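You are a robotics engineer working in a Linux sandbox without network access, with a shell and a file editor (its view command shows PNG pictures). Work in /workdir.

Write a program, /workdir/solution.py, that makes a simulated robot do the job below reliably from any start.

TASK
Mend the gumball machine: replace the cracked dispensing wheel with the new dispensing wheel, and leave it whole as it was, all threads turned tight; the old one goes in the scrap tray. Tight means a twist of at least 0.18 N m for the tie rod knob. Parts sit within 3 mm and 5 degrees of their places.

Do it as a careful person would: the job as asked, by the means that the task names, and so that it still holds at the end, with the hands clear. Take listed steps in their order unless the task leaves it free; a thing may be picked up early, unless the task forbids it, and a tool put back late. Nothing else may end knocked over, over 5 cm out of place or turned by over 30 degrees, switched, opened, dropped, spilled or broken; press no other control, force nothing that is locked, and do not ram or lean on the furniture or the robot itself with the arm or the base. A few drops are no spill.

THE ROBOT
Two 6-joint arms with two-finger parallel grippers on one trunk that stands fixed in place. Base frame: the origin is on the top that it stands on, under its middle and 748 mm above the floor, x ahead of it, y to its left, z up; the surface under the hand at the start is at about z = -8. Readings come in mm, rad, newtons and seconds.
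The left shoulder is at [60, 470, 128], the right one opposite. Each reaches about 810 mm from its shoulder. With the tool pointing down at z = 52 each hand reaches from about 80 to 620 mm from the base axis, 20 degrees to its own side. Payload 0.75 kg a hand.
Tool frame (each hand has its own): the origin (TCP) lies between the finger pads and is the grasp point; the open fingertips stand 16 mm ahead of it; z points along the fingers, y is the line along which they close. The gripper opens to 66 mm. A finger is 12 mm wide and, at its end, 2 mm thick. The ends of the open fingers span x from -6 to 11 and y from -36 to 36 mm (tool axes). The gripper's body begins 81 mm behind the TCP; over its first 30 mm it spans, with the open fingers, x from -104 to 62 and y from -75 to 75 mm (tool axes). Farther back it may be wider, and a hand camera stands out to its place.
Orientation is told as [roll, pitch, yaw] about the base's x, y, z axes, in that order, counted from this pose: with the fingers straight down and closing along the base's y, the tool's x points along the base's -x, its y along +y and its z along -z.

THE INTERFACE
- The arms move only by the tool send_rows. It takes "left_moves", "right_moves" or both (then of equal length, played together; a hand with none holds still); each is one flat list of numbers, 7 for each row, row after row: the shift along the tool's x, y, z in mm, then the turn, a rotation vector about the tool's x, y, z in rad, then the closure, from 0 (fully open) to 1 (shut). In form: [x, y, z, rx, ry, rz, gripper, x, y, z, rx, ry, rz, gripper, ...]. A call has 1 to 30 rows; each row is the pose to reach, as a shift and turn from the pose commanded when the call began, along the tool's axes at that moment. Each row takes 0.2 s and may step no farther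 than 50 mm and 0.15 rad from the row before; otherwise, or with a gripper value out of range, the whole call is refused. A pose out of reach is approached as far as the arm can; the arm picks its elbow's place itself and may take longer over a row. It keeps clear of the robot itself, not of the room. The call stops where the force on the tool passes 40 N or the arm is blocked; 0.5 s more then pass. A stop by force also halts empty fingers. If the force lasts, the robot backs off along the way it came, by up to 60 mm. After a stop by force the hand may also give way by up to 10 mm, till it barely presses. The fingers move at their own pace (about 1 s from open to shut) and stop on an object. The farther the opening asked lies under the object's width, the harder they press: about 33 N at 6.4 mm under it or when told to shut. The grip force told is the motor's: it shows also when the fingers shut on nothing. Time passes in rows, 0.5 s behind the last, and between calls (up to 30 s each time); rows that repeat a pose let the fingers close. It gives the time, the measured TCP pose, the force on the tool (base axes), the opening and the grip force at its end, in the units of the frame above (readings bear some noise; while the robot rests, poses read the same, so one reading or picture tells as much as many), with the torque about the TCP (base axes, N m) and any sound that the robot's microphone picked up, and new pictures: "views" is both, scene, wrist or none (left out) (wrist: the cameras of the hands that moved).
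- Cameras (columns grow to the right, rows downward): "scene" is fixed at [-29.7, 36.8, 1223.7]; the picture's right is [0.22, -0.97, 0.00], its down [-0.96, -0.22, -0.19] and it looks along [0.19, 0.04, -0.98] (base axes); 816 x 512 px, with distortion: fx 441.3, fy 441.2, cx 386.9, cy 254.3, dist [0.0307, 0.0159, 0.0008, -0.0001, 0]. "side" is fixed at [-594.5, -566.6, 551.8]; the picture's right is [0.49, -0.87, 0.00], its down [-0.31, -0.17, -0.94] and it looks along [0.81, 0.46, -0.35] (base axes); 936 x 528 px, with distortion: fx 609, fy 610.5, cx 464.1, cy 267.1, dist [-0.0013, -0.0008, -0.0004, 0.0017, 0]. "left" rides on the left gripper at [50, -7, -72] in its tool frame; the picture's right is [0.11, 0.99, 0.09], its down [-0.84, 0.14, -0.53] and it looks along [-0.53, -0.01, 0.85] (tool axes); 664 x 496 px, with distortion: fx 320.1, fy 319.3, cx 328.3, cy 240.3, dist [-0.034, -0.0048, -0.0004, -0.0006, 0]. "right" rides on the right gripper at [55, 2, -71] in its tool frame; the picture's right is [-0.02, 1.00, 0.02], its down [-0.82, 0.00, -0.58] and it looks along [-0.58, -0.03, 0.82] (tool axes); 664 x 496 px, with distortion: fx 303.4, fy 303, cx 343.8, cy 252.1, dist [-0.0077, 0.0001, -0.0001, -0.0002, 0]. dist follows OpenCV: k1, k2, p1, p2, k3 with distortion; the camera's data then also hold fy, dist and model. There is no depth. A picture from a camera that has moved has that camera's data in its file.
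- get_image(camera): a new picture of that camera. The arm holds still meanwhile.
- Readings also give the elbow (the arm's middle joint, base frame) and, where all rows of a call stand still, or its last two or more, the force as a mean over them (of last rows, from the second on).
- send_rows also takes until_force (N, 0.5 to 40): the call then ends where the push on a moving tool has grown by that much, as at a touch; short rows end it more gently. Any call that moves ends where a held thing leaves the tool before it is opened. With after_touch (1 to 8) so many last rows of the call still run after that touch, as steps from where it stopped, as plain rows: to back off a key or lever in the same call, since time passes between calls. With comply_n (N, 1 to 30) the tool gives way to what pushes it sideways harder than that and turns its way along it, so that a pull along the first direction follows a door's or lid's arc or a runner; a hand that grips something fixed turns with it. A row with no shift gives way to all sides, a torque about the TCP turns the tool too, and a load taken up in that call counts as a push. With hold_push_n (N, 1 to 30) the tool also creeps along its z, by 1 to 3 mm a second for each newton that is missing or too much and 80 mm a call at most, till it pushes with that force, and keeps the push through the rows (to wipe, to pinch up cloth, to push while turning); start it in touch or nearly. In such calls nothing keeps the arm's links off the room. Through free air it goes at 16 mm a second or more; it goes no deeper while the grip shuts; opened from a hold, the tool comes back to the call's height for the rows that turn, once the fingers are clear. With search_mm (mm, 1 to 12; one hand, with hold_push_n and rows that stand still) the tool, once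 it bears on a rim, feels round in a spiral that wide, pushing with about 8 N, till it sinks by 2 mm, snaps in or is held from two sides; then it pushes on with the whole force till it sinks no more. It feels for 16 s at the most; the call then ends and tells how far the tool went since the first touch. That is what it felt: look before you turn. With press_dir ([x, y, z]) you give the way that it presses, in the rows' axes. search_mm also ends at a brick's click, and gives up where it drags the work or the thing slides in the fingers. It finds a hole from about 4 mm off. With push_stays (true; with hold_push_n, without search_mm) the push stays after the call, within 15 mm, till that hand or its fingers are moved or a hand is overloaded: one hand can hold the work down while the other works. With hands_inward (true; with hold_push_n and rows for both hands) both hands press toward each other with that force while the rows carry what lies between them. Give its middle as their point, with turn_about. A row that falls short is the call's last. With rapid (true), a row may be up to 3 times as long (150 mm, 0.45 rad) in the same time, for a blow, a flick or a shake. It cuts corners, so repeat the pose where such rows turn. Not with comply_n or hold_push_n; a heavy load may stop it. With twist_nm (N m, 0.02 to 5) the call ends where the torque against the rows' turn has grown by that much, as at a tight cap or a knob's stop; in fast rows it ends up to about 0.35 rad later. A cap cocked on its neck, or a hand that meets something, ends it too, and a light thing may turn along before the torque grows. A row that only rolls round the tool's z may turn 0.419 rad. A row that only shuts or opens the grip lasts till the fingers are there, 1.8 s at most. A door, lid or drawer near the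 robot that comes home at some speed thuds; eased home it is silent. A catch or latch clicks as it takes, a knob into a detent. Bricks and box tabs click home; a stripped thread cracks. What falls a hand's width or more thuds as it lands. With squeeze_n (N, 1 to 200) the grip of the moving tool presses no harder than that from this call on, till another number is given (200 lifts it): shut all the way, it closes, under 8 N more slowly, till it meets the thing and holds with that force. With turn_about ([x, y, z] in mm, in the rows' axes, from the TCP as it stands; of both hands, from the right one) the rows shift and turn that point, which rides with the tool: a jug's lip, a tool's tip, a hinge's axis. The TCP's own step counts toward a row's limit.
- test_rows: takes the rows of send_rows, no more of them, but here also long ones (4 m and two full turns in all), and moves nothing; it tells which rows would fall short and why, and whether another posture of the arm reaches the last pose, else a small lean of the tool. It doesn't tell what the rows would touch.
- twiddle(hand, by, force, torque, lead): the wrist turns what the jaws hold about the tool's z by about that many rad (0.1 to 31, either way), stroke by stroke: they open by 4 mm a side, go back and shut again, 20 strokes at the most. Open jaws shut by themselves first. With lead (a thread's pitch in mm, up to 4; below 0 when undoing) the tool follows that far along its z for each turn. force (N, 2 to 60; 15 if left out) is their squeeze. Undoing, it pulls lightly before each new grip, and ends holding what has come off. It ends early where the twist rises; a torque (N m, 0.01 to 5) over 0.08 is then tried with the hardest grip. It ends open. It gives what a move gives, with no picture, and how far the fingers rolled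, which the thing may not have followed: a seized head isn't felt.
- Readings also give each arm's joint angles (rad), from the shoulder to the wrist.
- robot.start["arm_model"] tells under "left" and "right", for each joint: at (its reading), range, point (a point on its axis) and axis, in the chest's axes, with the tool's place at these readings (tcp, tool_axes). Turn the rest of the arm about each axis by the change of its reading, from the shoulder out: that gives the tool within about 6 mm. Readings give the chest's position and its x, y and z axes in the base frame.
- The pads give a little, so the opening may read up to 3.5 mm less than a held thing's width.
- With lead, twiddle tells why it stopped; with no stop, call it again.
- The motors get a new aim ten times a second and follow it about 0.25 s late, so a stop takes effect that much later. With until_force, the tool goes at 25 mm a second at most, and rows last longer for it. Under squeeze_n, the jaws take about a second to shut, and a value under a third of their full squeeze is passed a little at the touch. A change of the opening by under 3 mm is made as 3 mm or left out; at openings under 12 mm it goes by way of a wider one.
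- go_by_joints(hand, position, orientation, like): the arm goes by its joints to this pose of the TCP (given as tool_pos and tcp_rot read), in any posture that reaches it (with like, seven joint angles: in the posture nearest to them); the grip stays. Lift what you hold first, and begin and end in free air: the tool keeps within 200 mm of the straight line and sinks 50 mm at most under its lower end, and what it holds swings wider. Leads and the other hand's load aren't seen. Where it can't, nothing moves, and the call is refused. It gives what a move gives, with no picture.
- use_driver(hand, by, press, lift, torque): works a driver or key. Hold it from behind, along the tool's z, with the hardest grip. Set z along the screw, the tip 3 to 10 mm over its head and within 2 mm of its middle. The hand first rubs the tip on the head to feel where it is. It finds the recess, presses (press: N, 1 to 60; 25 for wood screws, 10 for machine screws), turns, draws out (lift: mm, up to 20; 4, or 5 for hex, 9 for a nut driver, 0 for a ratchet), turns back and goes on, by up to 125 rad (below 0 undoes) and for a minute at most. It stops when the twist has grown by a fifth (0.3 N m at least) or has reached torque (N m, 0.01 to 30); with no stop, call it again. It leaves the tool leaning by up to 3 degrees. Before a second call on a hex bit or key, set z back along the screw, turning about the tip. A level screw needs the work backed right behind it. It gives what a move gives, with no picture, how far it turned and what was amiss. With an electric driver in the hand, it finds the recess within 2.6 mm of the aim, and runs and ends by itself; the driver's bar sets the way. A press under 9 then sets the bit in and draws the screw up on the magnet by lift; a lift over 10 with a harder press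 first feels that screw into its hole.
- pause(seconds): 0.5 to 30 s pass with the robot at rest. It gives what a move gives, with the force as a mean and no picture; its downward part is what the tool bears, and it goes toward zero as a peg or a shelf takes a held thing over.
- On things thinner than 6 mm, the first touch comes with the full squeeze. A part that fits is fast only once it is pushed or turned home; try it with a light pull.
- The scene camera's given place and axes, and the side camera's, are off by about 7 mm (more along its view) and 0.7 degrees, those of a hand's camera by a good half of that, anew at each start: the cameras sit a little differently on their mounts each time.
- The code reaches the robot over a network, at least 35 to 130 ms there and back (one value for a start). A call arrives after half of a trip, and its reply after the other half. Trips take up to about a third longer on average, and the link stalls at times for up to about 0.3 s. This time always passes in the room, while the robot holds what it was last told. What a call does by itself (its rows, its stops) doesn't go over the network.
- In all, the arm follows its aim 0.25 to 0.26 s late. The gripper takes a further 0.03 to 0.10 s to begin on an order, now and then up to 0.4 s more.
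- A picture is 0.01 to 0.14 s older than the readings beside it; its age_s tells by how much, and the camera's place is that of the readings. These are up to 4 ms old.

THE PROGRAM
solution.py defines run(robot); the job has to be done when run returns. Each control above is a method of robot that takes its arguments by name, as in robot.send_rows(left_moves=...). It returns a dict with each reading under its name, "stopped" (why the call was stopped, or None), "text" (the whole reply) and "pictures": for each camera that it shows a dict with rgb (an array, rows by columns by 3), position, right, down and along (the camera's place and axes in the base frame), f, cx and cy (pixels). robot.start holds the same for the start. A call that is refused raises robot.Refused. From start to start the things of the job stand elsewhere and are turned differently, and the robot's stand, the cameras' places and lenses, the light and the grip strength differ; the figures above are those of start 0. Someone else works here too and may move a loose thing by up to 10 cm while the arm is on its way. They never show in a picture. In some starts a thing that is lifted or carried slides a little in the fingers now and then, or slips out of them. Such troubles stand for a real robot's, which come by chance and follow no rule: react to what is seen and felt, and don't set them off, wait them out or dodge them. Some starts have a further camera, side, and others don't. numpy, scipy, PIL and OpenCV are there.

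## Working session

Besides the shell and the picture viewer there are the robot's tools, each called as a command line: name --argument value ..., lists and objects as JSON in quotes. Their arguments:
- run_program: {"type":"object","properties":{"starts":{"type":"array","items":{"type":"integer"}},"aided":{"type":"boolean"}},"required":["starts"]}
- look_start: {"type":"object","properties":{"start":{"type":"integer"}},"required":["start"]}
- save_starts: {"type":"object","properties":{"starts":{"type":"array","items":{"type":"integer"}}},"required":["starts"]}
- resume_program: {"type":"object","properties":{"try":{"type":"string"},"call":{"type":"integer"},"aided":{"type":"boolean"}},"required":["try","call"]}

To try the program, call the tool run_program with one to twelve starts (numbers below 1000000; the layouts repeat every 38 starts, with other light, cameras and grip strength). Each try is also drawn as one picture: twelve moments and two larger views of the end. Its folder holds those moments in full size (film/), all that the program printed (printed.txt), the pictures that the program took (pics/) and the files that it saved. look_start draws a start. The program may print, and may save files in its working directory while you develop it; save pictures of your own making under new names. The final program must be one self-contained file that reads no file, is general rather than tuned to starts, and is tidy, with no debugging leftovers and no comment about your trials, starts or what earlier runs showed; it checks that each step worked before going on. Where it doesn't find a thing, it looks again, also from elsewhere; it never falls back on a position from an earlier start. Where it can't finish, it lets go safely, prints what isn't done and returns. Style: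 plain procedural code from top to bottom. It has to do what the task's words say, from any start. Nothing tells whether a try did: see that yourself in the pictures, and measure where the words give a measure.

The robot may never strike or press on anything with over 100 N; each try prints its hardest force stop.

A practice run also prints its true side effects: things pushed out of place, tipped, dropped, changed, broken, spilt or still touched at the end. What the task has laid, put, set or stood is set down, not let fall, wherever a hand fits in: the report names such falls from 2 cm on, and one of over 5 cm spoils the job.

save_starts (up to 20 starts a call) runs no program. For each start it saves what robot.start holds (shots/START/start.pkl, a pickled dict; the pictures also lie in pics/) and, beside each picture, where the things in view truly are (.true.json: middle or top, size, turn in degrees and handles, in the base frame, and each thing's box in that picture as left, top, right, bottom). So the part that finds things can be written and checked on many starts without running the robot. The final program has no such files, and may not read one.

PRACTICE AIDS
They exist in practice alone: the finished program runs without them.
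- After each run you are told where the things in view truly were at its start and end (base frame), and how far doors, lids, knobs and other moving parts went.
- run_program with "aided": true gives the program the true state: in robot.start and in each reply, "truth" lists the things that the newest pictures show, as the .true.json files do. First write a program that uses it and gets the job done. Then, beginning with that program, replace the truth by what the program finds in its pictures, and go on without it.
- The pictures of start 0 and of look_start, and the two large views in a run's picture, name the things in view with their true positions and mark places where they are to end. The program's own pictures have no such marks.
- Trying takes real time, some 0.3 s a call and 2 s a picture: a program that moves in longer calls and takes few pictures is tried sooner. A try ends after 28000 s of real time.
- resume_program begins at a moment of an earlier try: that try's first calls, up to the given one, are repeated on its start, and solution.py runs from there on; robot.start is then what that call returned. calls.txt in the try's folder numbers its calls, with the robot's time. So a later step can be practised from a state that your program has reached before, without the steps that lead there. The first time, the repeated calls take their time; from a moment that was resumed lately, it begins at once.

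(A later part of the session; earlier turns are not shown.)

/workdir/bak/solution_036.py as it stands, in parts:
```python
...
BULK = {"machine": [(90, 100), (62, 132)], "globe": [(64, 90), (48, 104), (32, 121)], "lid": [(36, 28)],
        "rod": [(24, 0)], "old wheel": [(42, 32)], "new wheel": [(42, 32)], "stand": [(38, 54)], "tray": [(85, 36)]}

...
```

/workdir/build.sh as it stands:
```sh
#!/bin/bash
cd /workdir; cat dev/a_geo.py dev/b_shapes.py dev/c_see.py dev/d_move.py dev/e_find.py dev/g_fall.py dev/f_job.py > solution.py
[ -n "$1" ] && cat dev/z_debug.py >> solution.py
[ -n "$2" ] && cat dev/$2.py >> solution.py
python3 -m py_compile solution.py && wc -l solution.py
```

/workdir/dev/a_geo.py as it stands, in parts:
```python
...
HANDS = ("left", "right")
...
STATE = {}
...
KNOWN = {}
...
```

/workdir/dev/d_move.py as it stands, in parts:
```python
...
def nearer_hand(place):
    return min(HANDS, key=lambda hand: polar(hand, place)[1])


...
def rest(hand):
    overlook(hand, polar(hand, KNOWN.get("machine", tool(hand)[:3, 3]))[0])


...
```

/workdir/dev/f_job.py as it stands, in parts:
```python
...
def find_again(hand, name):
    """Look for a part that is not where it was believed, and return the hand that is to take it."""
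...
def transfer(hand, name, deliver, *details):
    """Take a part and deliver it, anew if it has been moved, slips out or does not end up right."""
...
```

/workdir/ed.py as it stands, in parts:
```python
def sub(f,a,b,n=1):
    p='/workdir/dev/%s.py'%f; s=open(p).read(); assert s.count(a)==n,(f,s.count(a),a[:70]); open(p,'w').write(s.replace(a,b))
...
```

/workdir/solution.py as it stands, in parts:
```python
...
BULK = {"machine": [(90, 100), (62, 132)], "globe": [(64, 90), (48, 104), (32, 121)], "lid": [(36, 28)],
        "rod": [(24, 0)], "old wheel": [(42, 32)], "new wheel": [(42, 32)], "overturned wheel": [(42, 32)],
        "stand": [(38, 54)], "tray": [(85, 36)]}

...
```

```bash
cd /workdir && cat dev/a_geo.py dev/b_shapes.py dev/c_see.py
```

```text
"""Mend the gumball machine: swap its cracked dispensing wheel for the new one and screw it together again.

The hands' cameras find every thing by fitting its outline to the pictures' edges. The machine itself serves
as the pattern from which the errors of the joints and of the cameras are learnt. mend() lists the stages.
"""
import contextlib
import itertools

import cv2
import numpy as np
from scipy.spatial.transform import Rotation

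HANDS = ("left", "right")
UP = np.array([0.0, 0.0, 1.0])
DOWNWARD = np.diag([-1.0, 1.0, -1.0])

# The robot, its newest readings, what the hands hold, and which parts are stacked on the machine or overturned.
STATE = {}
# What is believed at present. Per hand: six joint offsets, then its camera's shift and turn.
# Per thing: its foot point (the rod's top), tilts about x and y, yaw, scale, and stretch along its x and z.
KNOWN = {}


class Stuck(Exception):
    """The job cannot go on."""


class Slipped(Exception):
    """The held part has left the fingers."""


# ---------------------------------------------------------------- geometry

def turn(vector):
    return cv2.Rodrigues(np.array(vector, float))[0]


def turn_vector(matrix):
    return Rotation.from_matrix(matrix).as_rotvec()


def frame(place, axes=np.eye(3)):
    pose = np.eye(4)
    pose[:3, :3], pose[:3, 3] = axes, place
    return pose


def shifted(pose, shift):
    return frame(pose[:3, 3] + shift, pose[:3, :3])


def level(heading):
    return np.array([np.cos(heading), np.sin(heading), 0.0])


def apply(pose, points):
    return np.asarray(points) @ pose[:3, :3].T + pose[:3, 3]


def unpack(six):
    return frame(six[:3], turn([six[3], six[4], 0]) @ turn(six[5] * UP))


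def pack(pose):
    axis = np.cross(UP, pose[:3, 2])
    tilt = axis * np.arctan2(np.linalg.norm(axis), pose[2, 2]) / max(np.linalg.norm(axis), 1e-9)
    rest = turn(-tilt) @ pose[:3, :3]
    return np.r_[pose[:3, 3], tilt[:2], np.arctan2(rest[1, 0], rest[0, 0])]


def wrap(angle, period=2 * np.pi):
    return (angle + period / 2) % period - period / 2


def forward(hand, joints, jacobian=False):
    """The tool's pose at six joint angles."""
    arm = STATE["arm"][hand]
    axes, shift, lines = np.eye(3), np.zeros(3), []
    for angle, point, axis in zip(joints - arm["at"], arm["point"], arm["axis"]):
        lines.append((axes @ axis, axes @ point + shift))
        step = turn(axis * angle)
        shift = shift + axes @ (point - step @ point)
        axes = axes @ step
    pose = frame(shift, axes) @ arm["tool"]
    if not jacobian:
        return pose
    axis, point = np.array(lines).transpose(1, 0, 2)
    return pose, np.c_[np.cross(axis, pose[:3, 3] - point), 300 * axis].T


def inverse(hand, pose, joints):
    """Joint angles near the given ones for a tool pose, and by how much they miss it."""
    joints = np.array(joints, float)
    for _ in range(60):
        now, jacobian = forward(hand, joints, True)
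        miss = np.r_[pose[:3, 3] - now[:3, 3], 300 * turn_vector(pose[:3, :3] @ now[:3, :3].T)]
        if np.abs(miss).max() < 0.01:
            break
        step = np.linalg.solve(jacobian.T @ jacobian + 4 * np.eye(6), jacobian.T @ miss)
        joints += step * min(1, 0.3 / np.abs(step).max())
    return joints, np.abs(miss).max()


def read_pose(hand):
    reading = STATE["reading"]
    axes = Rotation.from_euler("xyz", reading[hand + "_tcp_rot"]).as_matrix() @ DOWNWARD
    return frame(reading[hand + "_tool_pos"], axes)


def note(reading):
    """Keep a reply's readings, with joint angles refined from the finer pose readings."""
    STATE["reading"], STATE["joints"] = reading, {}
    for hand in HANDS:
        joints = np.delete(reading[hand + "_joint angles"], 2) * STATE["arm"][hand]["sense"]
        STATE["joints"][hand] = inverse(hand, read_pose(hand), joints)[0]
    return reading


def tool(hand, moment=STATE):
    """Where the tool truly is, by the present calibration."""
    return forward(hand, moment["joints"][hand] + KNOWN[hand][:6])


def pose_of(name, moment=STATE):
    """Where a thing is, now or at the moment of a view; a held part rides with its hand."""
    pose = unpack(KNOWN[name])
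    if name in moment["held"]:
        hand, undo_grasp = moment["held"][name]
        pose = tool(hand, moment) @ undo_grasp @ pose
    return pose


def load_arms(start):
    """Read the arms' models, counting the joints of the mirrored arm the same way round as the other's."""
    chest = frame(start["chest position"])
    STATE["arm"] = {}
    for hand in HANDS:
        model = start["arm_model"][hand]
        arm = {key: np.delete(model[key], 2, axis=0) for key in ("at", "range", "point", "axis")}
        arm["point"] = apply(chest, arm["point"])
        arm["sense"] = np.where([1, 0, 0, 1, 0, 1], np.sign(arm["axis"][0, 2]), 1)
        arm["at"] *= arm["sense"]
        arm["axis"] *= (arm["sense"] / np.linalg.norm(arm["axis"], axis=1))[:, None]
        axes = Rotation.from_matrix(np.transpose(model["tool_axes"])).as_matrix()
        arm["tool"] = chest @ frame(model["tcp"], axes)
        STATE["arm"][hand] = arm
        KNOWN[hand] = np.zeros(12)
    note(start)


# ---------------------------------------------------------------- the things' shapes

def ring(radius, height, centre=(0, 0), sides=48):
    angles = np.arange(sides) * 2 * np.pi / sides
    return np.c_[centre[0] + radius * np.cos(angles), centre[1] + radius * np.sin(angles), np.full(sides, height)]


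def lathe(*profile):
    """Stacked circles, each given as (radius, height)."""
    return np.concatenate([ring(*step) for step in profile])


def slab(*profile):
    """Stacked rounded rectangles, each given as (half length, half width, corner radius, height)."""
    quarter = ring(1, 0, sides=16)[:5]
    return np.concatenate([(quarter * corner + [long - corner, wide - corner, height]) * [sx, sy, 1]
                           for long, wide, corner, height in profile for sx in (1, -1) for sy in (1, -1)])


def band(radius, low, high):
    lower, upper = ring(radius, low), ring(radius, high)
    return [(np.array([lower[i], lower[i - 1], upper[i], upper[i - 1]]), 1) for i in range(len(lower))]


def finger_shape(gap, margin=0.0):
    """The fingers in the tool frame: their sharp front parts, then rough rear parts."""
    front = np.array([[9.18, 0, 15.74], [9.18, 1.61, 15.74], [-0.63, 0, 15.79], [-23.84, 6.29, -50],
                      [17.3, 19.51, -25], [17.3, 0, -25]]) + [0, gap / 2 - 0.56, 0]
    rear = front[[4, 3, 3, 4, 3]] + [[0.3, 0, 1], [0, -0.3, 1], [-5, -2, -35], [14, 70, -10], [0, 90, -25]]
    if margin:
        front = np.concatenate([front + margin * np.array(way) for way in ([1, 1, 1], [1, -1, 1], [-1, -1, 1])])
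    return [(piece * [1, side, 1], mark) for piece, mark in ((front, 1), (rear, -1)) for side in (1, -1)]


# A shape lists convex pieces from back to front, in mm at scale 1, each with a mark. Edges show where
# the marks differ; the ground has the mark 0, and a piece with -1 only hides what is behind it.
BODY = [(slab((72.5, 72.5, 33, 0), (73.2, 73.2, 33, 12.7), (61.8, 61.8, 18.6, 17)), 1),
        (slab((61.8, 61.8, 18.6, 17), (59.9, 59.9, 26.7, 92)), 1),
        (lathe((60.3, 92), (60.3, 106.7), (57.4, 112.2)), 1)]
BULB = lathe((50, 0), (51.5, 22), (63, 43), (65, 61), (61, 81), (50, 96), (36, 103))
COVERED_BODY = BODY + [(lathe((58.5, 112), (58.5, 120)), -1), (BULB + 109 * UP, -1)]
LID = [(lathe((34.7, 0), (34.7, 8)), 1), (lathe((35.35, 8), (35.35, 11.6), (34.1, 13)), 1),
       (lathe((19.1, 13), (19.1, 26), (17.4, 27.8)), 1)]
ROD_LENGTH = 154
SHAFT = [(lathe((1, -ROD_LENGTH), (3.1, 4 - ROD_LENGTH), (3.1, -20)), 1)]
KNOB = [(lathe((10, -21), (10, -16.5)), -1), (lathe((15.5, -16.5), (15.5, -0.6), (15.1, 0)), 2), (ring(15.1, 0), 3)]
DISC = [(lathe((41.4, 0), (41.4, 11.5)), 0), (ring(41.4, 11.5), 2),
        *[(ring(11.2, 11.5, centre[1::-1], 24), 1) for centre in ring(27.4, 0, sides=3)]]
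WHEEL = DISC + [(lathe((15.5, 11.5), (15.5, 30)), -1), (ring(13, 30), 2), (ring(8.26, 29.9), 1)]
SHAPES = {
    "whole machine": COVERED_BODY + [(lathe((38, 208), (39.5, 218), (39.5, 236), (23, 250)), 0),
                                     (lathe((31.5, 210.5), (31.5, 216)), 1), (lathe((32.6, 216), (32.6, 220)), -1),
                                     *[(points + 219.7 * UP, 1) for points, _ in LID],
                                     (lathe((16.5, 247), (16.5, 270)), -1)],
    "machine": COVERED_BODY,
    "open machine": BODY + [(ring(57.1, 114.2), 0), (ring(51, 113.7), 1),
                            (lathe((45, 100), (45, 112), (20, 132)), -1)],
    "old wheel": WHEEL,
    "new wheel": WHEEL,
    "overturned wheel": [(points + 20.5 * UP, mark) for points, mark in DISC] + [(ring(8.26, 32), 1)],
    "globe": [(BULB, 0)] + band(31.35, 101.7, 107.35),
    "lid": LID,
    "overturned lid": [(27.8 * UP - points, mark) for points, mark in LID[::-1]],
    "seated lid": [(lathe((32.5, -11), (32.5, 0)), -1)] + LID,
    "rod": SHAFT + KNOB,
    "shaft": SHAFT + [(lathe((17, -22), (17, 0)), -1)],
    "seated rod": KNOB,
    "stand": [(slab((26.9, 26.9, 0.5, 0), (26.9, 26.9, 0.5, 53.3)), 1), (slab((26.9, 26.9, 0.5, 53.3)), 2),
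              (slab((3.9, 3.9, 0.1, 53.3)), 0)],
    "tray": [(slab((72, 58, 8, 0), (74, 60, 8, 35)), 1)],
}


def kind_of(name):
    """The name under which a thing is described the way up that it now is."""
    return "overturned " + name.split()[-1] if STATE["overturned"].get(name) else name


def shape_of(name, view):
    name = view.get("detail", kind_of(name))
    if name == "fingers":
        return finger_shape(view["gap"])
    if name == "machine" and "globe" not in view["stack"]:
        return SHAPES["open machine"]
    return SHAPES["seated " + name if name in ("lid", "rod") and name in view["stack"] else name]


# ---------------------------------------------------------------- fitting shapes to pictures

def redness(rgb):
    red, green = rgb[..., :1], rgb[..., 1:2]
    return np.clip((red - green) / (red + green + 15) / 0.35, 0, 1)


def warmth(rgb):
    red, blue = rgb[..., :1], rgb[..., 2:]
    return (red - blue) / (red + blue + 15) / 0.25


def darkness(rgb):
    return -rgb.sum(-1, keepdims=True) / 800


def contrast(rgb):
    """A tone of three channels, whose edges count whichever way they go."""
    return np.log(rgb + 10)


def tone_of(name):
    if name.endswith("machine") or name in ("lid", "globe"):
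        return redness
    return {"fingers": darkness, "tray": warmth}.get(name, contrast)


def make_view(hand, picture):
    """A hand camera's undistorted picture with the state that belongs to it."""
    lens = np.array([[picture["f"], 0, picture["cx"]],
                     [0, picture.get("fy", picture["f"]), picture["cy"]], [0, 0, 1]])
    rgb = np.ascontiguousarray(picture["rgb"], np.float32)
    maps = cv2.initUndistortRectifyMap(lens, np.array(picture.get("dist", np.zeros(5)), float), None, lens,
                                       rgb.shape[1::-1], cv2.CV_32FC1)
    axes = Rotation.from_matrix(np.transpose([picture["right"], picture["down"], picture["along"]])).as_matrix()
    STATE["mount"].setdefault(hand, np.linalg.inv(read_pose(hand)) @ frame(picture["position"], axes))
    return {"hand": hand, "lens": lens, "rgb": cv2.remap(rgb, *maps, cv2.INTER_LINEAR, None, cv2.BORDER_REPLICATE),
            "gap": STATE["reading"][hand + "_finger_gap"], "joints": STATE["joints"],
            "held": dict(STATE["held"]), "stack": list(STATE["stack"]), "slopes": {}}


def shoot(hand):
    return make_view(hand, STATE["robot"].get_image(camera=hand)["pictures"][hand])


def camera_pose(view):
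    fix, mount = KNOWN[view["hand"]], STATE["mount"][view["hand"]]
    return tool(view["hand"], view) @ frame(mount[:3, 3] + fix[6:9], turn(fix[9:]) @ mount[:3, :3])


def scaled_pose(name, moment=STATE):
    scale, long, tall = KNOWN[name][6:]
    return pose_of(name, moment) @ np.diag([scale * long, scale, scale * tall, 1])


def to_camera(view, name):
    """From the coordinates of a thing's shape to the camera's."""
    pose = tool(view["hand"], view) if name == "fingers" else scaled_pose(name, view)
    return np.linalg.inv(camera_pose(view)) @ pose


def project(view, points):
    flat = points[..., :2] / np.maximum(points[..., 2:], 3.0)
    return flat * view["lens"].diagonal()[:2] + view["lens"][:2, 2]


def sample(image, pixels, how=cv2.INTER_LINEAR, border=cv2.BORDER_REPLICATE):
    return cv2.remap(image, pixels.astype(np.float32), None, how, borderMode=border)


def outline(view, name, spacing):
    """The points of a thing's visible edges, and the picture directions in which the mark falls there."""
    height, width = view["rgb"].shape[:2]
    pieces, pose = shape_of(name, view), to_camera(view, name)
    layers = [(apply(pose, points), mark) for points, mark in pieces]
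    above = view["stack"][view["stack"].index(name):] if name in view["stack"] else []
    for cover in {*above, *view["held"], "fingers"} - {name}:
        shape = finger_shape(view["gap"], 1.5) if cover == "fingers" else SHAPES[kind_of(cover)]
        pose = to_camera(view, cover)
        layers += [(apply(pose, points), -1) for points, _ in shape]
    owner, hulls = np.zeros((height, width), np.uint8), []
    for index, (points, _) in enumerate(layers):
        pixels = np.clip(project(view, points), -4000, 4000)
        hull = cv2.convexHull(pixels.astype(np.float32), returnPoints=False)[:, 0]
        cv2.fillConvexPoly(owner, np.round(pixels[hull] * 8).astype(np.int32), index + 1, shift=3)
        hulls.append((pixels, hull))
    marks = np.array([0] + [mark for _, mark in layers])
    spots, normals = [], []
    for index, ((points, mark), (pixels, hull)) in enumerate(zip(pieces, hulls)):
        after = np.roll(hull, -1)
        side = pixels[after] - pixels[hull]
        length = np.linalg.norm(side, axis=1) + 1e-6
        along = np.arange(0, 0.999 * length.sum(), spacing)
        k = np.searchsorted(np.cumsum(length), along)
        share = (1 - (np.cumsum(length)[k] - along) / length[k])[:, None]
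        at = pixels[hull[k]] + share * side[k]
        out = side[k, ::-1] * [1, -1] / length[k, None]
        inside, outside, beyond = sample(owner, at + np.multiply.outer([-1.2, 1.8, 3.5], out), cv2.INTER_NEAREST)
        keep = (inside == index + 1) & (marks[outside] == marks[beyond]) & (marks[outside] != mark)
        keep &= (np.minimum(marks[outside], mark) >= 0) & (at > 8).all(1) & (at < [width - 9, height - 9]).all(1)
        depth = np.maximum(layers[index][0][:, 2:], 3.0)
        share = share * depth[hull[k]] / (share * depth[hull[k]] + (1 - share) * depth[after[k]])
        spots.append((points[hull[k]] * (1 - share) + points[after[k]] * share)[keep])
        normals.append((out * np.sign(mark - marks[outside])[:, None])[keep])
    return np.concatenate(spots), np.concatenate(normals)


def best_shift(view, tone, pixels, normals, span):
    """The shift in the picture that lays an outline best on the edges."""
    step = max(1.0, span / 14)
    if (tone, span) not in view["slopes"]:
        smooth = np.atleast_3d(cv2.GaussianBlur(tone(view["rgb"]), (0, 0), step))
        slopes = np.stack(np.gradient(smooth, axis=(1, 0)), -1) * np.float32(step)
        steepest = (slopes ** 2).sum(3).argmax(2)
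        slope = np.take_along_axis(slopes, steepest[..., None, None], 2)[:, :, 0]
        view["slopes"] = {(tone, span): slope / (np.linalg.norm(slope, axis=2, keepdims=True) + 0.05)}
    steps = np.arange(-span, span + 0.1, step)
    shifts = np.stack(np.meshgrid(steps, steps), -1).reshape(-1, 2)
    falls = -(sample(view["slopes"][tone, span], pixels + shifts[:, None]) * normals).sum(2)
    score = (np.abs(falls) if tone is contrast else falls).mean(1)
    return shifts[np.argmax(score * (1 - 0.1 * (shifts ** 2).sum(1) / span ** 2))]


def find_edges(view, tone, pixels, normals, reach):
    """Along each normal, where the tone falls most steeply, and whether that is a real edge."""
    steps = np.arange(-reach - 3, reach + 3.1, 0.5)
    line = pixels[:, None] + steps[:, None] * normals[:, None]
    across = (normals[:, ::-1] * [1, -1])[:, None]
    rgb = np.mean([sample(view["rgb"], line + k * across) for k in (-1.3, 0, 1.3)], axis=0)
    tones = tone(rgb)
    fall = (tones[:, :-6] - tones[:, 6:])[:, 3:-3]
    fall = np.linalg.norm(fall, axis=2) if tone is contrast else fall[..., 0]
    best = np.argmax(fall * (1 - 0.4 * (steps[6:-6] / reach) ** 2), axis=1)
    rows, near = np.arange(len(best))[:, None], best[:, None] + np.arange(2, 11)
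    change = rgb[rows, near - 1] - rgb[rows, near + 1]
    weight = np.maximum((change * change.sum(1, keepdims=True)).sum(2), 0) ** 2 + 1e-9
    offset = (weight * steps[near]).sum(1) / weight.sum(1)
    return pixels + offset[:, None] * normals, fall[rows[:, 0], best] > 0.1


def match(view, name, reach, span=0):
    """A sight: points of a thing's outline, paired with the edges that the picture shows near them."""
    spots, normals = outline(view, name, 2.0 if name == "rod" else 4.0)
    pairs = np.zeros((0, 7))
    if len(spots):
        pixels = project(view, apply(to_camera(view, name), spots))
        if span:
            pixels += best_shift(view, tone_of(name), pixels, normals, span)
        edges, good = find_edges(view, tone_of(name), pixels, normals, reach)
        pairs = np.c_[spots, normals, edges][good]
    return {"view": view, "name": name, "pairs": pairs, "count": len(spots)}


def misfit(sight):
    view, pairs = sight["view"], sight["pairs"]
    pixels = project(view, apply(to_camera(view, sight["name"]), pairs[:, :3]))
    return ((pixels - pairs[:, 5:]) * pairs[:, 3:5]).sum(1)


def agreement(sight):
    """The share of the expected outline that lies on edges."""
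    return np.sum(np.abs(misfit(sight)) < 1.4) / max(sight["count"], 30)


def adjust(sights, priors, tolerance):
    """Robust least squares on the beliefs named in priors, each given as (mean, spread)."""
    free = [(key, i) for key, (_, spread) in priors.items() for i in np.flatnonzero(spread)]
    mean, spread = (np.array([priors[key][k][i] for key, i in free], float) for k in (0, 1))
    for _ in range(3):
        normal = np.eye(len(free))
        pull = (np.array([KNOWN[key][i] for key, i in free]) - mean) / spread
        for sight in sights:
            view, name, error = sight["view"], sight["name"], misfit(sight)
            slopes = np.zeros((len(error), len(free) + 3))
            for column, (key, i) in enumerate(free):
                if key in (name, view["hand"]):
                    KNOWN[key][i] += 1e-3 * spread[column]
                    slopes[:, column] = (misfit(sight) - error) * 1e3
                    KNOWN[key][i] -= 1e-3 * spread[column]
            if name != "fingers":
                # The joints' play shifts each picture's camera a little on its own.
                points, normals = apply(to_camera(view, name), sight["pairs"][:, :3]), sight["pairs"][:, 3:5]
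                for k, nudge in enumerate(0.5 * np.eye(3)):
                    slopes[:, k - 3] = ((project(view, points + nudge) - project(view, points)) * normals).sum(1)
            weight = 1 / (1 + (error / tolerance) ** 2) ** 2 / np.clip(tolerance, 1.5, 3) ** 2
            full, side = slopes.T @ (slopes * weight[:, None]), slopes.T @ (error * weight)
            play = full[:-3, -3:] @ np.linalg.inv(full[-3:, -3:] + np.eye(3))
            normal += full[:-3, :-3] - play @ full[-3:, :-3]
            pull += side[:-3] - play @ side[-3:]
        for (key, i), step in zip(free, np.linalg.solve(normal, -pull) * spread):
            KNOWN[key][i] += step


def fit(targets, priors, span=0, reaches=(10, 6, 3, 3)):
    """Fit beliefs to (view, thing) targets from coarse to fine; returns the last sights."""
    for reach in reaches:
        sights = [match(view, name, reach, span) for view, name in targets]
        if span:
            adjust(sights, priors, 2 * span)
        adjust(sights, priors, reach / 2.5)
        span = 0
    return sights


def locate(name, views, spread, span=14, least=0.5, reaches=(8, 5, 3, 3)):
    """Refine a thing's pose near where it is believed. Returns the best sight, or None if it is not there."""
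    before = KNOWN[name].copy()
    sight = max(fit([(view, name) for view in views], {name: (before, spread)}, span, reaches), key=agreement)
    sight["agreement"], sight["pose"] = agreement(sight), KNOWN[name].copy()
    if sight["agreement"] >= least:
        return sight
    KNOWN[name] = before
    return None


def try_guesses(name, view, guesses, spread, least):
    """Fit a thing from several guessed poses and keep the best fit. Returns its sight or None."""
    before, sights = KNOWN[name], []
    for guess in guesses:
        KNOWN[name] = guess.copy()
        sight = locate(name, [view], spread, 20, least, (12, 8, 5, 3, 3))
        if sight and abs(sight["pose"][5] - guess[5]) < 0.5 and np.abs(sight["pose"][6:] / guess[6:] - 1).max() < 0.25:
            sights.append(sight)
    best = max(sights, key=lambda sight: sight["agreement"] - 0.02 * abs(sight["pose"][5] - before[5]), default=None)
    KNOWN[name] = best["pose"].copy() if best else before
    return best
```

```bash
cd /workdir && cat dev/z_debug.py dev/drop3.py dev/body2.py resume.py mock.py off.py
```

```text
# ================================================================ DEBUG (dev builds only)
import pickle as _pickle, traceback as _tb, copy as _copy, time as _time
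np.set_printoptions(precision=2, suppress=True, linewidth=220)
_D = {"depth": 0, "n": 0, "truth": {}, "calls": 0, "quiet": 0}
_TRUE = {"overturned wheel": "cracked dispensing wheel", "old wheel": "cracked dispensing wheel", "new wheel": "new dispensing wheel", "globe": "machine globe", "lid": "machine lid", "rod": "tie rod knob", "tray": "scrap tray"}
_MID = {"overturned wheel": 16, "old wheel": 16.4, "new wheel": 16.4, "globe": 60.5, "lid": 14, "rod": -77, "tray": 17}


def _log(*a):
    with open("log.txt", "a") as f:
        print("%6.1f #%d" % (STATE.get("reading", {}).get("clock", 0), _D["calls"]), "  " * _D["depth"], *a, file=f)


def _short(x):
    if isinstance(x, dict):
        return "sight(%.2f n%d)" % (x.get("agreement", -1), x["count"]) if "pairs" in x else "v%s" % x.get("id") if "rgb" in x else "{}"
    if isinstance(x, np.ndarray) and x.shape == (4, 4):
        return "P%s h%.2f l%.2f" % (x[:3, 3].round(1), heading_of(x), np.arccos(np.clip(-x[2, 2], -1, 1)))
    if isinstance(x, (list, tuple)) and len(x) and isinstance(x[0], dict):
        return ",".join(map(_short, x))
    if isinstance(x, float):
        return "%.2f" % x
    return "" if callable(x) or isinstance(x, (list, tuple)) or (isinstance(x, np.ndarray) and x.size > 9) else str(x)


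def _versus(name):
    if name not in KNOWN:
        return ""
    p = np.r_[pack(pose_of(name)), KNOWN[name][6:]]; p[3:6] = np.degrees(p[3:6])
    t = _D["truth"].get(_TRUE.get(name))
    out = "OVT " * bool(STATE["overturned"].get(name)) + "[%.1f %.1f %.1f | %.1f %.1f %.1f | %.3f %.2f %.2f]" % tuple(p)
    if t:
        out += " ERR %s yaw %s tilt %s" % ((apply(scaled_pose(name), _MID[name] * UP) - t["centre"]).round(1), t["yaw"], t.get("tilt"))
    return out


def _wrap(fname, enter=True, thing=None, quiet=False):
    inner = globals()[fname]

    def outer(*a, **k):
        head = "%s(%s)" % (fname, " ".join(map(_short, a)))
        mute = _D["quiet"]
        if enter and not mute:
            _log(head)
        _D["depth"] += enter; _D["quiet"] += quiet
        try:
            r = inner(*a, **k)
        finally:
            _D["depth"] -= enter; _D["quiet"] -= quiet
        if not mute and (not enter or r is not None):
            _log(fname if enter else head, "->", _short(r), _versus(a[thing]) if thing is not None else _versus("machine") if fname == "watch_machine" else "")
        return r
    globals()[fname] = outer


for _f in "calibrate search sight_machine sight_tray gauge_rod find_free_spot take find_again turn_over find_either_way_up find_globe shift_globe stand_globe_up lift put transfer into_stand onto_table into_tray into_machine unscrew screw_in tighten rod_is_free lower_rod lower grip_knob travel settle".split():
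    if _f in globals():
        _wrap(_f)
_fit_bands = fit_bands


def fit_bands(view, postures):
    score, p = _fit_bands(view, postures); t = _D["truth"].get("machine globe", {})
    _log("fit_bands v%s" % view["id"], p, "%.2f" % score, t.get("centre"), t.get("tilt"))
    return score, p


_wrap("watch_machine", False, None, True); _wrap("locate", False, 0); _wrap("recognize", False, 0, True); _wrap("lies_on_machine", False, 1, True)


def _snapshot():
    return _copy.deepcopy({"KNOWN": KNOWN, "STATE": {k: ({a: b for a, b in v.items() if a != "pictures"} if k == "reading" else v) for k, v in STATE.items() if k != "robot"}})


class _Robot:
    def __init__(self, robot):
        self.robot, self.start, self.Refused = robot, robot.start, robot.Refused

    def get_image(self, camera):
        r = self.robot.get_image(camera=camera); _D["calls"] += 1; _D["n"] += 1
        _D["truth"] = {t["name"]: t for t in r.get("truth", [])}
        p = dict(r["pictures"][camera]); p["rgb"] = cv2.imencode(".jpg", np.ascontiguousarray(p["rgb"]), [1, 97, cv2.IMWRITE_JPEG_SAMPLING_FACTOR, cv2.IMWRITE_JPEG_SAMPLING_FACTOR_444])[1]
        with open("views.pkl", "ab") as f:
            _pickle.dump({"id": _D["calls"], "hand": camera, "pic": p, "truth": _D["truth"], **_snapshot()}, f)
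        return r

    def send_rows(self, **k):
        r = self.robot.send_rows(**k); _D["calls"] += 1
        h = "left" if "left_moves" in k else "right"; note(r)
        extra = [l[:200] for l in r["text"].split("\n") if not l.startswith(("left_", "right_", "clock", "chest", "truth", "stops so far")) and "joints allow" not in l]
        _log(". %s n%d %s F%s T%s gap %.1f gf %.0f" % (h[0], len(k[h + "_moves"]) // 7, _short(tool(h)), r[h + "_ft_force"], r[h + "_torque"], r[h + "_finger_gap"], r[h + "_grasp_force"]), "!! %s" % extra if extra else "")
        return r


_shoot = shoot


def shoot(hand):
    v = _shoot(hand); v["id"] = _D["calls"]
    return v


_calibrate = calibrate


def calibrate():
    _calibrate()
    for h in HANDS:
        _log("CAL", h, KNOWN[h] * np.r_[[1e3] * 6, 1, 1, 1, [1e3] * 3])
    _log("CAL machine", _versus("machine"), "lid", _versus("lid"))


_run = run


def run(robot):
    try:
        _run(_Robot(robot))
    except Exception:
        _log(_tb.format_exc()); print("CRASH", _tb.format_exc()[-400:])
    _log("END cpu %.0f" % _time.process_time())

_move = move
_DROP = {}


def move(hand, *poses, **k):
    name = (held_by(hand) or [None])[0]
    todo = _DROP.setdefault("todo", ["old wheel", "new wheel", "lid"])
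    if todo and name == todo[0] and len(poses) > 4:
        rng = _DROP.setdefault("rng", np.random.default_rng(int(abs(KNOWN["machine"][0]) * 100)))
        todo.pop(0)
        share = rng.uniform(0.35, 1.0) if name == "old wheel" else rng.uniform(0.0, 0.65)
        _move(hand, *poses[:1 + int(share * (len(poses) - 1))], **k)
        _log("DROP", name, foot_of(name).round(), "machine", KNOWN["machine"][:2].round(), "tray", KNOWN["tray"][:2].round())
        let_go_of(name)
        raise Slipped(name)
    return _move(hand, *poses, **k)


def trial(todo):
    STATE["lead"] = {hand: np.zeros(6) for hand in HANDS}
    KNOWN.pop("old wheel", None)
    search_table("overturned wheel", ["right"], KNOWN["machine"][6])
    sight_machine("right")
    transfer("right", "overturned wheel", into_tray)
    rest("right")
# resume.py RUN id body : builds solution.py (debug) whose mend() restores the snapshot of picture call id and runs dev/body.py's trial()
import sys,pickle,base64,subprocess,zlib
import off
d=off.records(sys.argv[1])[int(sys.argv[2])]
S=dict(d['STATE']); S.pop('reading'); S.pop('joints')
blob=base64.b64encode(zlib.compress(pickle.dumps((d['KNOWN'],S)))).decode()
open('/workdir/dev/xr.py','w').write(open('/workdir/dev/%s.py'%sys.argv[3]).read()+'''

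def mend(todo):
    import base64, zlib
    K, S = _pickle.loads(zlib.decompress(base64.b64decode("%s")))
    KNOWN.update(K); STATE.update(S); _D["calls"] = %d
    trial(todo)


_make_view = make_view


def run(robot):
    KNOWN.clear()
    r = _Robot(robot)
    STATE.update(robot=r, mount={}, held={}, stack=[], overturned={}, phase=0.0, grip=dict.fromkeys(HANDS, 0.0), lead={hand: np.zeros(6) for hand in HANDS}, squint={hand: np.zeros(2) for hand in HANDS})
    start = dict(robot.start)
    try:
        import base64, zlib
        STATE["arm"] = _pickle.loads(zlib.decompress(base64.b64decode("%s")))[1]["arm"]
        note(start)
        mend([""] * 6)
    except Exception:
        _log(_tb.format_exc()); print("CRASH", _tb.format_exc()[-400:])
    _log("END")
'''%(blob,int(sys.argv[4]) if len(sys.argv)>4 else int(sys.argv[2]),blob))
subprocess.run(['/workdir/build.sh','debug','xr'])
# kinematic mock: perfect robot, perfect vision; finds reach / clearance problems on all layouts
from off import *
import off,traceback
G=vars(off)
class Robot:
    class Refused(Exception): pass
    def __init__(s,start): s.start=start; s.r={k:v for k,v in start.items() if k!='pictures'}; s.r['stopped']=None; s.t=0; s.minroom=(99,''); s.cmd={}
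    def send_rows(s,twist_nm=None,**k):
        h='left' if 'left_moves' in k else 'right'; rows=np.reshape(k[h+'_moves'],(-1,7)); assert len(rows)<=30
        qa=STATE['joints'][h]; q=s.cmd.get(h,qa); p0=forward(h,q); db=np.array([4.5,8,8.5,2.3,2.5,5])/1000; last=np.eye(4); lo,hi=STATE['arm'][h]['range'].T
        for r in rows:
            f=frame(r[:3],turn(r[3:6])); d=np.linalg.inv(last)@f; last=f; w=turn_vector(d[:3,:3])
            if np.linalg.norm(d[:3,3])>50 or np.linalg.norm(w)>(.419 if np.abs(w[:2]).max()<1e-6 else .15): raise s.Refused('step')
            qa=q-np.clip(q-qa,-db,db); q,miss=inverse(h,p0@f,q)
            if miss>6 or (q<lo-.02).any() or (q>hi+.02).any(): raise Exception('reach %s %s'%(q,miss))
        s.cmd[h]=q; db=np.array([4.5,np.clip(polar(h,p0[:3,3])[1]/55,3,9),8.5,2.3,2.5,5])/1000; q=q-np.clip(q-qa,-db,db)
        p=forward(h,q); r=dict(s.r); r[h+'_tool_pos']=p[:3,3]; r[h+'_tcp_rot']=Rotation.from_matrix(p[:3,:3]@DOWNWARD).as_euler('xyz')
        r[h+'_joint angles']=np.insert(q*STATE['arm'][h]['sense'],2,0); r[h+'_finger_gap']=66*(1-rows[-1,6]) if rows[-1,6]<1 else s.width
        s.t+=.6+.2*len(rows); s.r=r; return r
def one(n,seed,jit=0):
    rng=np.random.default_rng(seed); T=truths(n); st=shot(n); R=Robot(st); sc=T['tie rod knob']['size'][2]/154; z=T['scrap tray']['foot_top_z'][0]
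    def P(k,y=0,s=sc): return np.r_[np.array(T[k]['centre'][:2])+rng.uniform(-jit,jit,2),z,0,0,np.radians(T[k]['yaw']+y),s,1,1]
    W={'machine':P('tie rod knob'),'tray':P('scrap tray',0,1),'new wheel':P('new dispensing wheel',rng.uniform(0,120) if jit else 0)}
    side=-np.sign(W['tray'][1]); W['stand']=np.r_[W['machine'][0]+rng.uniform(-20,45)+.4*abs(W['machine'][1]),min(abs(W['machine'][1]+side*rng.uniform(290,350)),420)*side,z,0,0,0,sc,1,1]
    sh=np.array([60,470*side]); d=W['stand'][:2]-sh; W['stand'][:2]=sh+d*max(1,158/np.linalg.norm(d))
    def locate(name,views,*a,**k):
        if name=='whole machine': KNOWN[name]=W['machine'].copy()
        elif name in W and not KNOWN[name][:2].any(): KNOWN[name]=W[name].copy()
        elif name=='old wheel' and name in STATE['stack']: KNOWN[name][5]=W['machine'][5]
        return {'view':None,'name':name,'count':99,'agreement':1,'pose':KNOWN[name].copy()}
    def recognize(name,view,places=None):
        if name in W and not places and polar(view['hand'],W[name])[1]>660: return None
        return locate(name,[view])
    def lower(hand,goal,mouths,*a): move(hand,goal,step=10); return -15
    take0=G.setdefault('take0',G['take'])
    def take(hand,name): R.width=GRASPS[name][1]*sc; R.what=name; r=take0(hand,name); log.append("%s %.1f%s"%(name[:3],wrap(heading_of(tool(hand))-polar(hand,tool(hand)[:3,3])[0]),"" if name=='rod' or abs(np.arcsin(-tool(hand)[2,0])-GRASPS[name][2])<.1 else " LEAN%.2f"%-tool(hand)[2,0])); return r
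    def screw(hand):
        R.width=30*sc; reach_knob(hand,8); grip_knob(hand,8,-STROKE/2); roll(hand,STROKE,1.5); release_knob(hand); leave_knob(hand); return True
    f0=G.setdefault('f0',G['find_free_spot'])
    def ffs(h,n,*a): s=f0(h,n,*a); log.append('@%d,%d'%tuple(s[:2])); return s
    G.update(fit_fingers=lambda h,p:(make_view(h,st['pictures'][h]),overlook(h,-np.sign(shoulder(h)[1])*1.3),{'view':None,'name':'f'})[2],locate=locate,recognize=recognize,shoot=lambda h:{'hand':h},fit=lambda *a:[],adjust=lambda *a:0,plan_view=lambda *a:0,lower=lower,take=take,unscrew=screw,screw_in=screw,find_free_spot=ffs,
      unlike_table=lambda p:(np.zeros(GRID.shape[:2]),(GRID[...,0]>-60)&(GRID[...,0]<(400 if n==3 else 680))))
    G['put'].__defaults__=(None,lower)
    log=[]; G['print']=lambda *a:log.append(a[0][:60]) if 'mended' not in a[0] else 0
    m0=G.setdefault('m0',G['mend'])
    def mend(t):
        try: m0(t)
        except Exception as e: log.append('FAIL '+'>'.join(f.name for f in traceback.extract_tb(e.__traceback__)[2:])+' '+getattr(R,'what','')+' '+repr(e)[:60]+' stand %s'%W['stand'][:2].round())
    G['mend']=mend; run(R); return '%d t%d %s'%(n,R.t,' | '.join(log))
if __name__=='__main__':
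    import builtins
    seed,jit=int(sys.argv[1]),float(sys.argv[2])
    for n in map(int,sys.argv[3:] or range(38)): builtins.print(one(n,seed*100+n,jit),flush=True)
import pickle,sys,json,glob,time,copy
def src(*n):
    for f in n: exec(compile(open(f'/workdir/dev/{f}.py').read(),f,'exec'),globals())
src('a_geo','b_shapes','c_see','d_move','e_find','g_fall','f_job')
np.set_printoptions(precision=2,suppress=True,linewidth=200)
U=np.r_[[1e3]*6,1,1,1,[1e3]*3]
def shot(s): return pickle.load(open(f'/workdir/shots/{s}/start.pkl','rb'))
def truths(s): return {t['name']:t for f in glob.glob(f'/workdir/shots/{s}/pics/*.true.json') for t in json.load(open(f))['things']}
def folder(n): return glob.glob('/workdir/runs/%03d_*'%n)[0] if isinstance(n,int) else '/workdir/runs/'+n
def records(n):
    out={}
    with open(folder(n)+'/views.pkl','rb') as f:
        while 1:
            try: d=pickle.load(f)
            except Exception: break
            out[d['id']]=d
    return out
def restore(d):
    STATE['overturned']={}; KNOWN.clear(); KNOWN.update(copy.deepcopy(d['KNOWN'])); STATE.update(copy.deepcopy(d['STATE']))
    p=dict(d['pic']); p['rgb']=cv2.imdecode(p['rgb'],1); v=make_view(d['hand'],p); v['id']=d['id']; return v
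def draw(view,names=(),k=1,gamma=.75):
    im=cv2.resize((255*(view['rgb']/255.)**gamma).astype(np.uint8),None,fx=k,fy=k,interpolation=cv2.INTER_CUBIC)
    for name in names:
        sp,n=outline(view,name,4)
        if len(sp):
            for p in project(view,apply(to_camera(view,name),sp)): cv2.circle(im,tuple(((p+.5)*k*8-4).astype(int)),7,(0,255,0),-1,cv2.LINE_AA,3)
    return im
def sheet(ims,cols,w,out='/workdir/pics/c.png',labels=None):
    h=w*ims[0].shape[0]//ims[0].shape[1]; W=np.zeros((h*-(-len(ims)//cols),w*cols,3),np.uint8)
    for i,im in enumerate(ims):
        t=cv2.resize(im,(w,h),interpolation=cv2.INTER_AREA if im.shape[1]>w else cv2.INTER_CUBIC)
        if labels: cv2.putText(t,str(labels[i]),(3,14),0,.45,(255,255,0),1,cv2.LINE_AA)
        W[i//cols*h:i//cols*h+h,i%cols*w:i%cols*w+w]=t
    cv2.imwrite(out,W[...,::-1])
if __name__=='__main__':
    # off.py RUN cols width id[:name,name] ...
    R=records(int(sys.argv[1]) if sys.argv[1].isdigit() else sys.argv[1]); ims=[]
    for a in sys.argv[4:]:
        i,_,names=a.partition(':'); ims.append(draw(restore(R[int(i)]),[n.replace('_',' ') for n in names.split(',') if n]))
    sheet(ims,int(sys.argv[2]),int(sys.argv[3]),labels=sys.argv[4:])
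```

```bash
cd /workdir && cp bak/solution_036.py solution.py && cat ed.py && python - <<'E'
from ed import *
sub('d_move','''        "rod": [(24, 0)], "old wheel": [(42, 32)], "new wheel": [(42, 32)], "overturned wheel": [(42, 32)],
        "stand": [(38, 54)], "tray": [(85, 36)]}''','''        "rod": [(24, 0)], "old wheel": [(42, 32)], "new wheel": [(42, 32)], "stand": [(38, 54)], "tray": [(85, 36)]}''')
E
./build.sh && awk 'length>120{print FILENAME": "FNR": "length}' solution.py; python -m pyflakes solution.py 2>/dev/null; time python mock.py 1 1 0 3 14 35
```

```text
def sub(f,a,b,n=1):
    p='/workdir/dev/%s.py'%f; s=open(p).read(); assert s.count(a)==n,(f,s.count(a),a[:70]); open(p,'w').write(s.replace(a,b))
def fn(f,name,new):
    """replace a whole top-level function"""
    import re
    p='/workdir/dev/%s.py'%f; s=open(p).read()
    m=re.search(r'^def %s\(.*?(?=\n\n\n\S|\Z)'%name,s,re.S|re.M); assert m,name
    end=m.end(); new=new.strip('\n')
    if not new: s=s[:m.start()]+s[end+3:]
    else: s=s[:m.start()]+new+('\n' if end==len(s) else '')+s[end:]
    open(p,'w').write(s)
1703 solution.py
0 t317 rod -0.3 | @380,140 | @140,180 | lid -0.0 | @380,140 | glo -0.0 | old 0.0 | new -0.3 | glo 0.0 | lid 0.3 | rod -1.1
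3 t310 rod 0.5 | @300,-160 | @100,-180 | lid -0.0 | @300,-160 | glo 0.0 | old -0.0 | new 0.3 | glo 0.0 | lid -0.3 | rod 1.6
14 t303 rod -0.5 | @340,220 | @100,200 | lid -0.0 | @340,220 | glo -0.0 | old -0.0 | new -0.7 | glo -0.0 | lid -0.3 | rod -1.6
35 t298 rod -0.6 | @360,160 | @100,200 | lid 0.0 | @360,160 | glo 0.0 | old -0.0 | new 0.0 | glo 0.0 | lid 0.3 | rod -1.6
real	0m28.197s
user	0m27.138s
sys	0m0.108s
```

```bash
cd /workdir && for s in 66 59 68; do echo == $s; grep -n "DROP\|slipped\|find_again\|transfer\|search(" runs/043_start$s/log.txt | tail -12 | cut -c1-160; done; for s in 70 57; do echo == $s; grep -n "DROP\|slipped\|find_again\|transfer\|search(" runs/043_start$s/log.txt | tail -5 | cut -c1-160; done
```

```text
== 66
711: 596.7 #428    find_again(left lid)
712: 596.7 #428      search(lid )
725: 607.7 #435    find_again ->  
731: 613.4 #437    find_again(left lid)
732: 613.4 #437      search(lid )
745: 624.4 #444    find_again ->  
751: 630.0 #446    find_again(left lid)
752: 630.0 #446      search(lid )
765: 641.2 #453    find_again ->  
771: 646.8 #455    find_again(left lid)
772: 646.8 #455      search(lid )
785: 657.9 #462    find_again ->  
== 59
672: 530.2 #393    find_again(left lid)
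673: 530.2 #393      search(lid )
686: 539.0 #400    find_again ->  
692: 542.7 #402    find_again(left lid)
693: 542.7 #402      search(lid )
706: 551.6 #409    find_again ->  
712: 555.2 #411    find_again(left lid)
713: 555.2 #411      search(lid )
726: 564.1 #418    find_again ->  
732: 567.8 #420    find_again(left lid)
733: 567.8 #420      search(lid )
746: 576.7 #427    find_again ->  
== 68
712: 541.1 #416    find_again(left lid)
713: 541.1 #416      search(lid )
726: 550.3 #423    find_again ->  
732: 552.7 #425    find_again(left lid)
733: 552.7 #425      search(lid )
746: 562.3 #432    find_again ->  
752: 564.8 #434    find_again(left lid)
753: 564.8 #434      search(lid )
766: 574.0 #441    find_again ->  
772: 576.4 #443    find_again(left lid)
773: 576.4 #443      search(lid )
786: 586.1 #450    find_again ->  
== 70
393: 337.4 #243    find_again ->  
445: 372.2 #274  transfer(right new wheel )
464: 386.1 #283          DROP new wheel [  35. -128.  174.] machine [171.  69.] tray [ 211. -225.]
467: 389.5 #285    find_again(right new wheel)
468: 389.5 #285      search(new wheel )
== 57
407: 349.1 #253    find_again ->  
455: 380.4 #280  transfer(right new wheel )
475: 394.5 #290          DROP new wheel [100. -55. 152.] machine [155.   8.] tray [ 167. -270.]
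478: 398.0 #292    find_again(right new wheel)
482: 401.4 #297      search(new wheel )
```

```bash
cd /workdir && sed -n 655,690p runs/043_start66/log.txt | cut -c1-190; cat > dev/body3.py <<'E'


def trial(todo):
    STATE["lead"] = {hand: np.zeros(6) for hand in HANDS}
    transfer(find_again(nearer_hand(KNOWN["lid"]), "lid"), "lid", into_machine)
    for hand in HANDS:
        rest(hand)
E
sed 's/"lid"/"new wheel"/g' dev/body3.py > dev/body4.py
cat > dev/body2.py <<'E'


def trial(todo):
    STATE["lead"] = {hand: np.zeros(6) for hand in HANDS}
    STATE["stack"] = []
    KNOWN.setdefault("old wheel", KNOWN["machine"].copy())
    transfer(find_again(nearer_hand(KNOWN["tray"]), "old wheel"), "old wheel", into_tray)
    for hand in HANDS:
        rest(hand)
E
python resume.py 043_start66 405 body3
```

```text
 551.4 #403        recognize(lid v403) -> sight(1.00 n49) [161.6 276.3 -5.0 | 0.0 0.0 11.4 | 0.914 1.00 1.00] ERR [ 1.6 -2.7 -0.2] yaw 61.0 tilt 180
 551.4 #403        travel(left P[141.3 314.9 330. ] h-1.09 l0.11)
 553.5 #404          . l n6 P[140.2 316.4 331.8] h-1.09 l0.10 F[-0.4, 2.4, -4.6] T[-0.08, -0.02, -0.08] gap 65.9 gf 0 
 553.5 #405        locate(lid v405  20) -> sight(0.98 n41) [161.1 277.0 -4.8 | 0.0 0.0 11.4 | 0.914 1.00 1.00] ERR [ 1.1 -2.  -0. ] yaw 61.0 tilt 180
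 553.5 #405      search -> sight(0.98 n41) 
 553.5 #405      sight_machine(left)
 553.5 #406        watch_machine(right) -> sight(0.82 n57) [186.7 1.2 -4.6 | 0.0 0.0 12.5 | 0.914 1.00 1.00]
 553.5 #406        travel(left P[151.8 146.5 159.8] h-1.31 l0.60)
 557.4 #407          . l n14 P[150.  148.2 156.6] h-1.31 l0.59 F[0.6, -0.4, 2.6] T[0.09, 0.02, 0.0] gap 65.9 gf 0 
 557.4 #408        locate(machine v408  20) -> sight(0.98 n115) [186.8 1.7 -4.7 | 0.0 0.0 13.1 | 0.914 1.00 1.00]
 557.4 #408    find_again ->  
 557.4 #408    take(left lid)
 557.4 #408      travel(left P[122.9 272.7  63.3] h0.11 l0.70)
 563.1 #409        . l n21 P[121.8 272.9  67.2] h0.11 l0.70 F[0.8, -1.6, 2.4] T[0.07, -0.04, 0.03] gap 55.9 gf 0 
 563.1 #410      recognize(lid v410 ) -> None [161.1 277.0 -4.8 | 0.0 0.0 11.4 | 0.914 1.00 1.00] ERR [ 1.1 -2.  -0. ] yaw 61.0 tilt 180
 563.1 #410    take -> False 
 563.1 #410    find_again(left lid)
 563.1 #410      search(lid )
 563.1 #410        travel(left P[106.9 301.3 330. ] h-1.30 l0.12)
 568.5 #411          . l n20 P[105.1 301.9 323.4] h-1.31 l0.12 F[-0.8, 1.4, -4.5] T[-0.05, 0.0, 0.04] gap 65.9 gf 0 
 568.5 #412        recognize(lid v412) -> sight(0.96 n49) [161.7 276.0 -4.7 | 0.0 0.0 11.4 | 0.914 1.00 1.00] ERR [ 1.7 -3.   0.1] yaw 61.0 tilt 180
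 568.5 #412        travel(left P[141.3 314.9 330. ] h-1.09 l0.11)
 570.6 #413          . l n6 P[142.3 314.2 332.2] h-1.09 l0.10 F[-1.5, 1.7, -4.8] T[-0.06, 0.0, -0.04] gap 65.9 gf 0 
 570.6 #414        locate(lid v414  20) -> sight(1.00 n41) [161.0 275.8 -4.6 | 0.0 0.0 11.4 | 0.914 1.00 1.00] ERR [ 1.  -3.2  0.2] yaw 61.0 tilt 180
 570.6 #414      search -> sight(1.00 n41) 
 570.6 #414      sight_machine(left)
 570.6 #415        watch_machine(right) -> sight(0.84 n57) [186.8 1.7 -4.7 | 0.0 0.0 12.5 | 0.914 1.00 1.00]
 570.6 #415        travel(left P[151.8 147.  159.8] h-1.31 l0.60)
 574.5 #416          . l n14 P[155.1 144.8 160.2] h-1.31 l0.59 F[0.7, -0.3, 2.9] T[0.04, 0.1, 0.03] gap 65.9 gf 0 
 574.5 #417        locate(machine v417  20) -> sight(0.99 n116) [186.8 1.6 -4.8 | 0.0 0.0 13.2 | 0.914 1.00 1.00]
 574.5 #417    find_again ->  
 574.5 #417    take(left lid)
 574.5 #417      travel(left P[122.8 271.7  63.5] h0.11 l0.70)
 580.1 #418        . l n20 P[122.8 272.   62.5] h0.11 l0.70 F[2.6, 3.2, -0.4] T[-0.03, 0.02, -0.09] gap 55.9 gf 0 
 580.1 #419      recognize(lid v419 ) -> None [161.0 275.8 -4.6 | 0.0 0.0 11.4 | 0.914 1.00 1.00] ERR [ 1.  -3.2  0.2] yaw 61.0 tilt 180
 580.1 #419    take -> False 
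1858 solution.py
```

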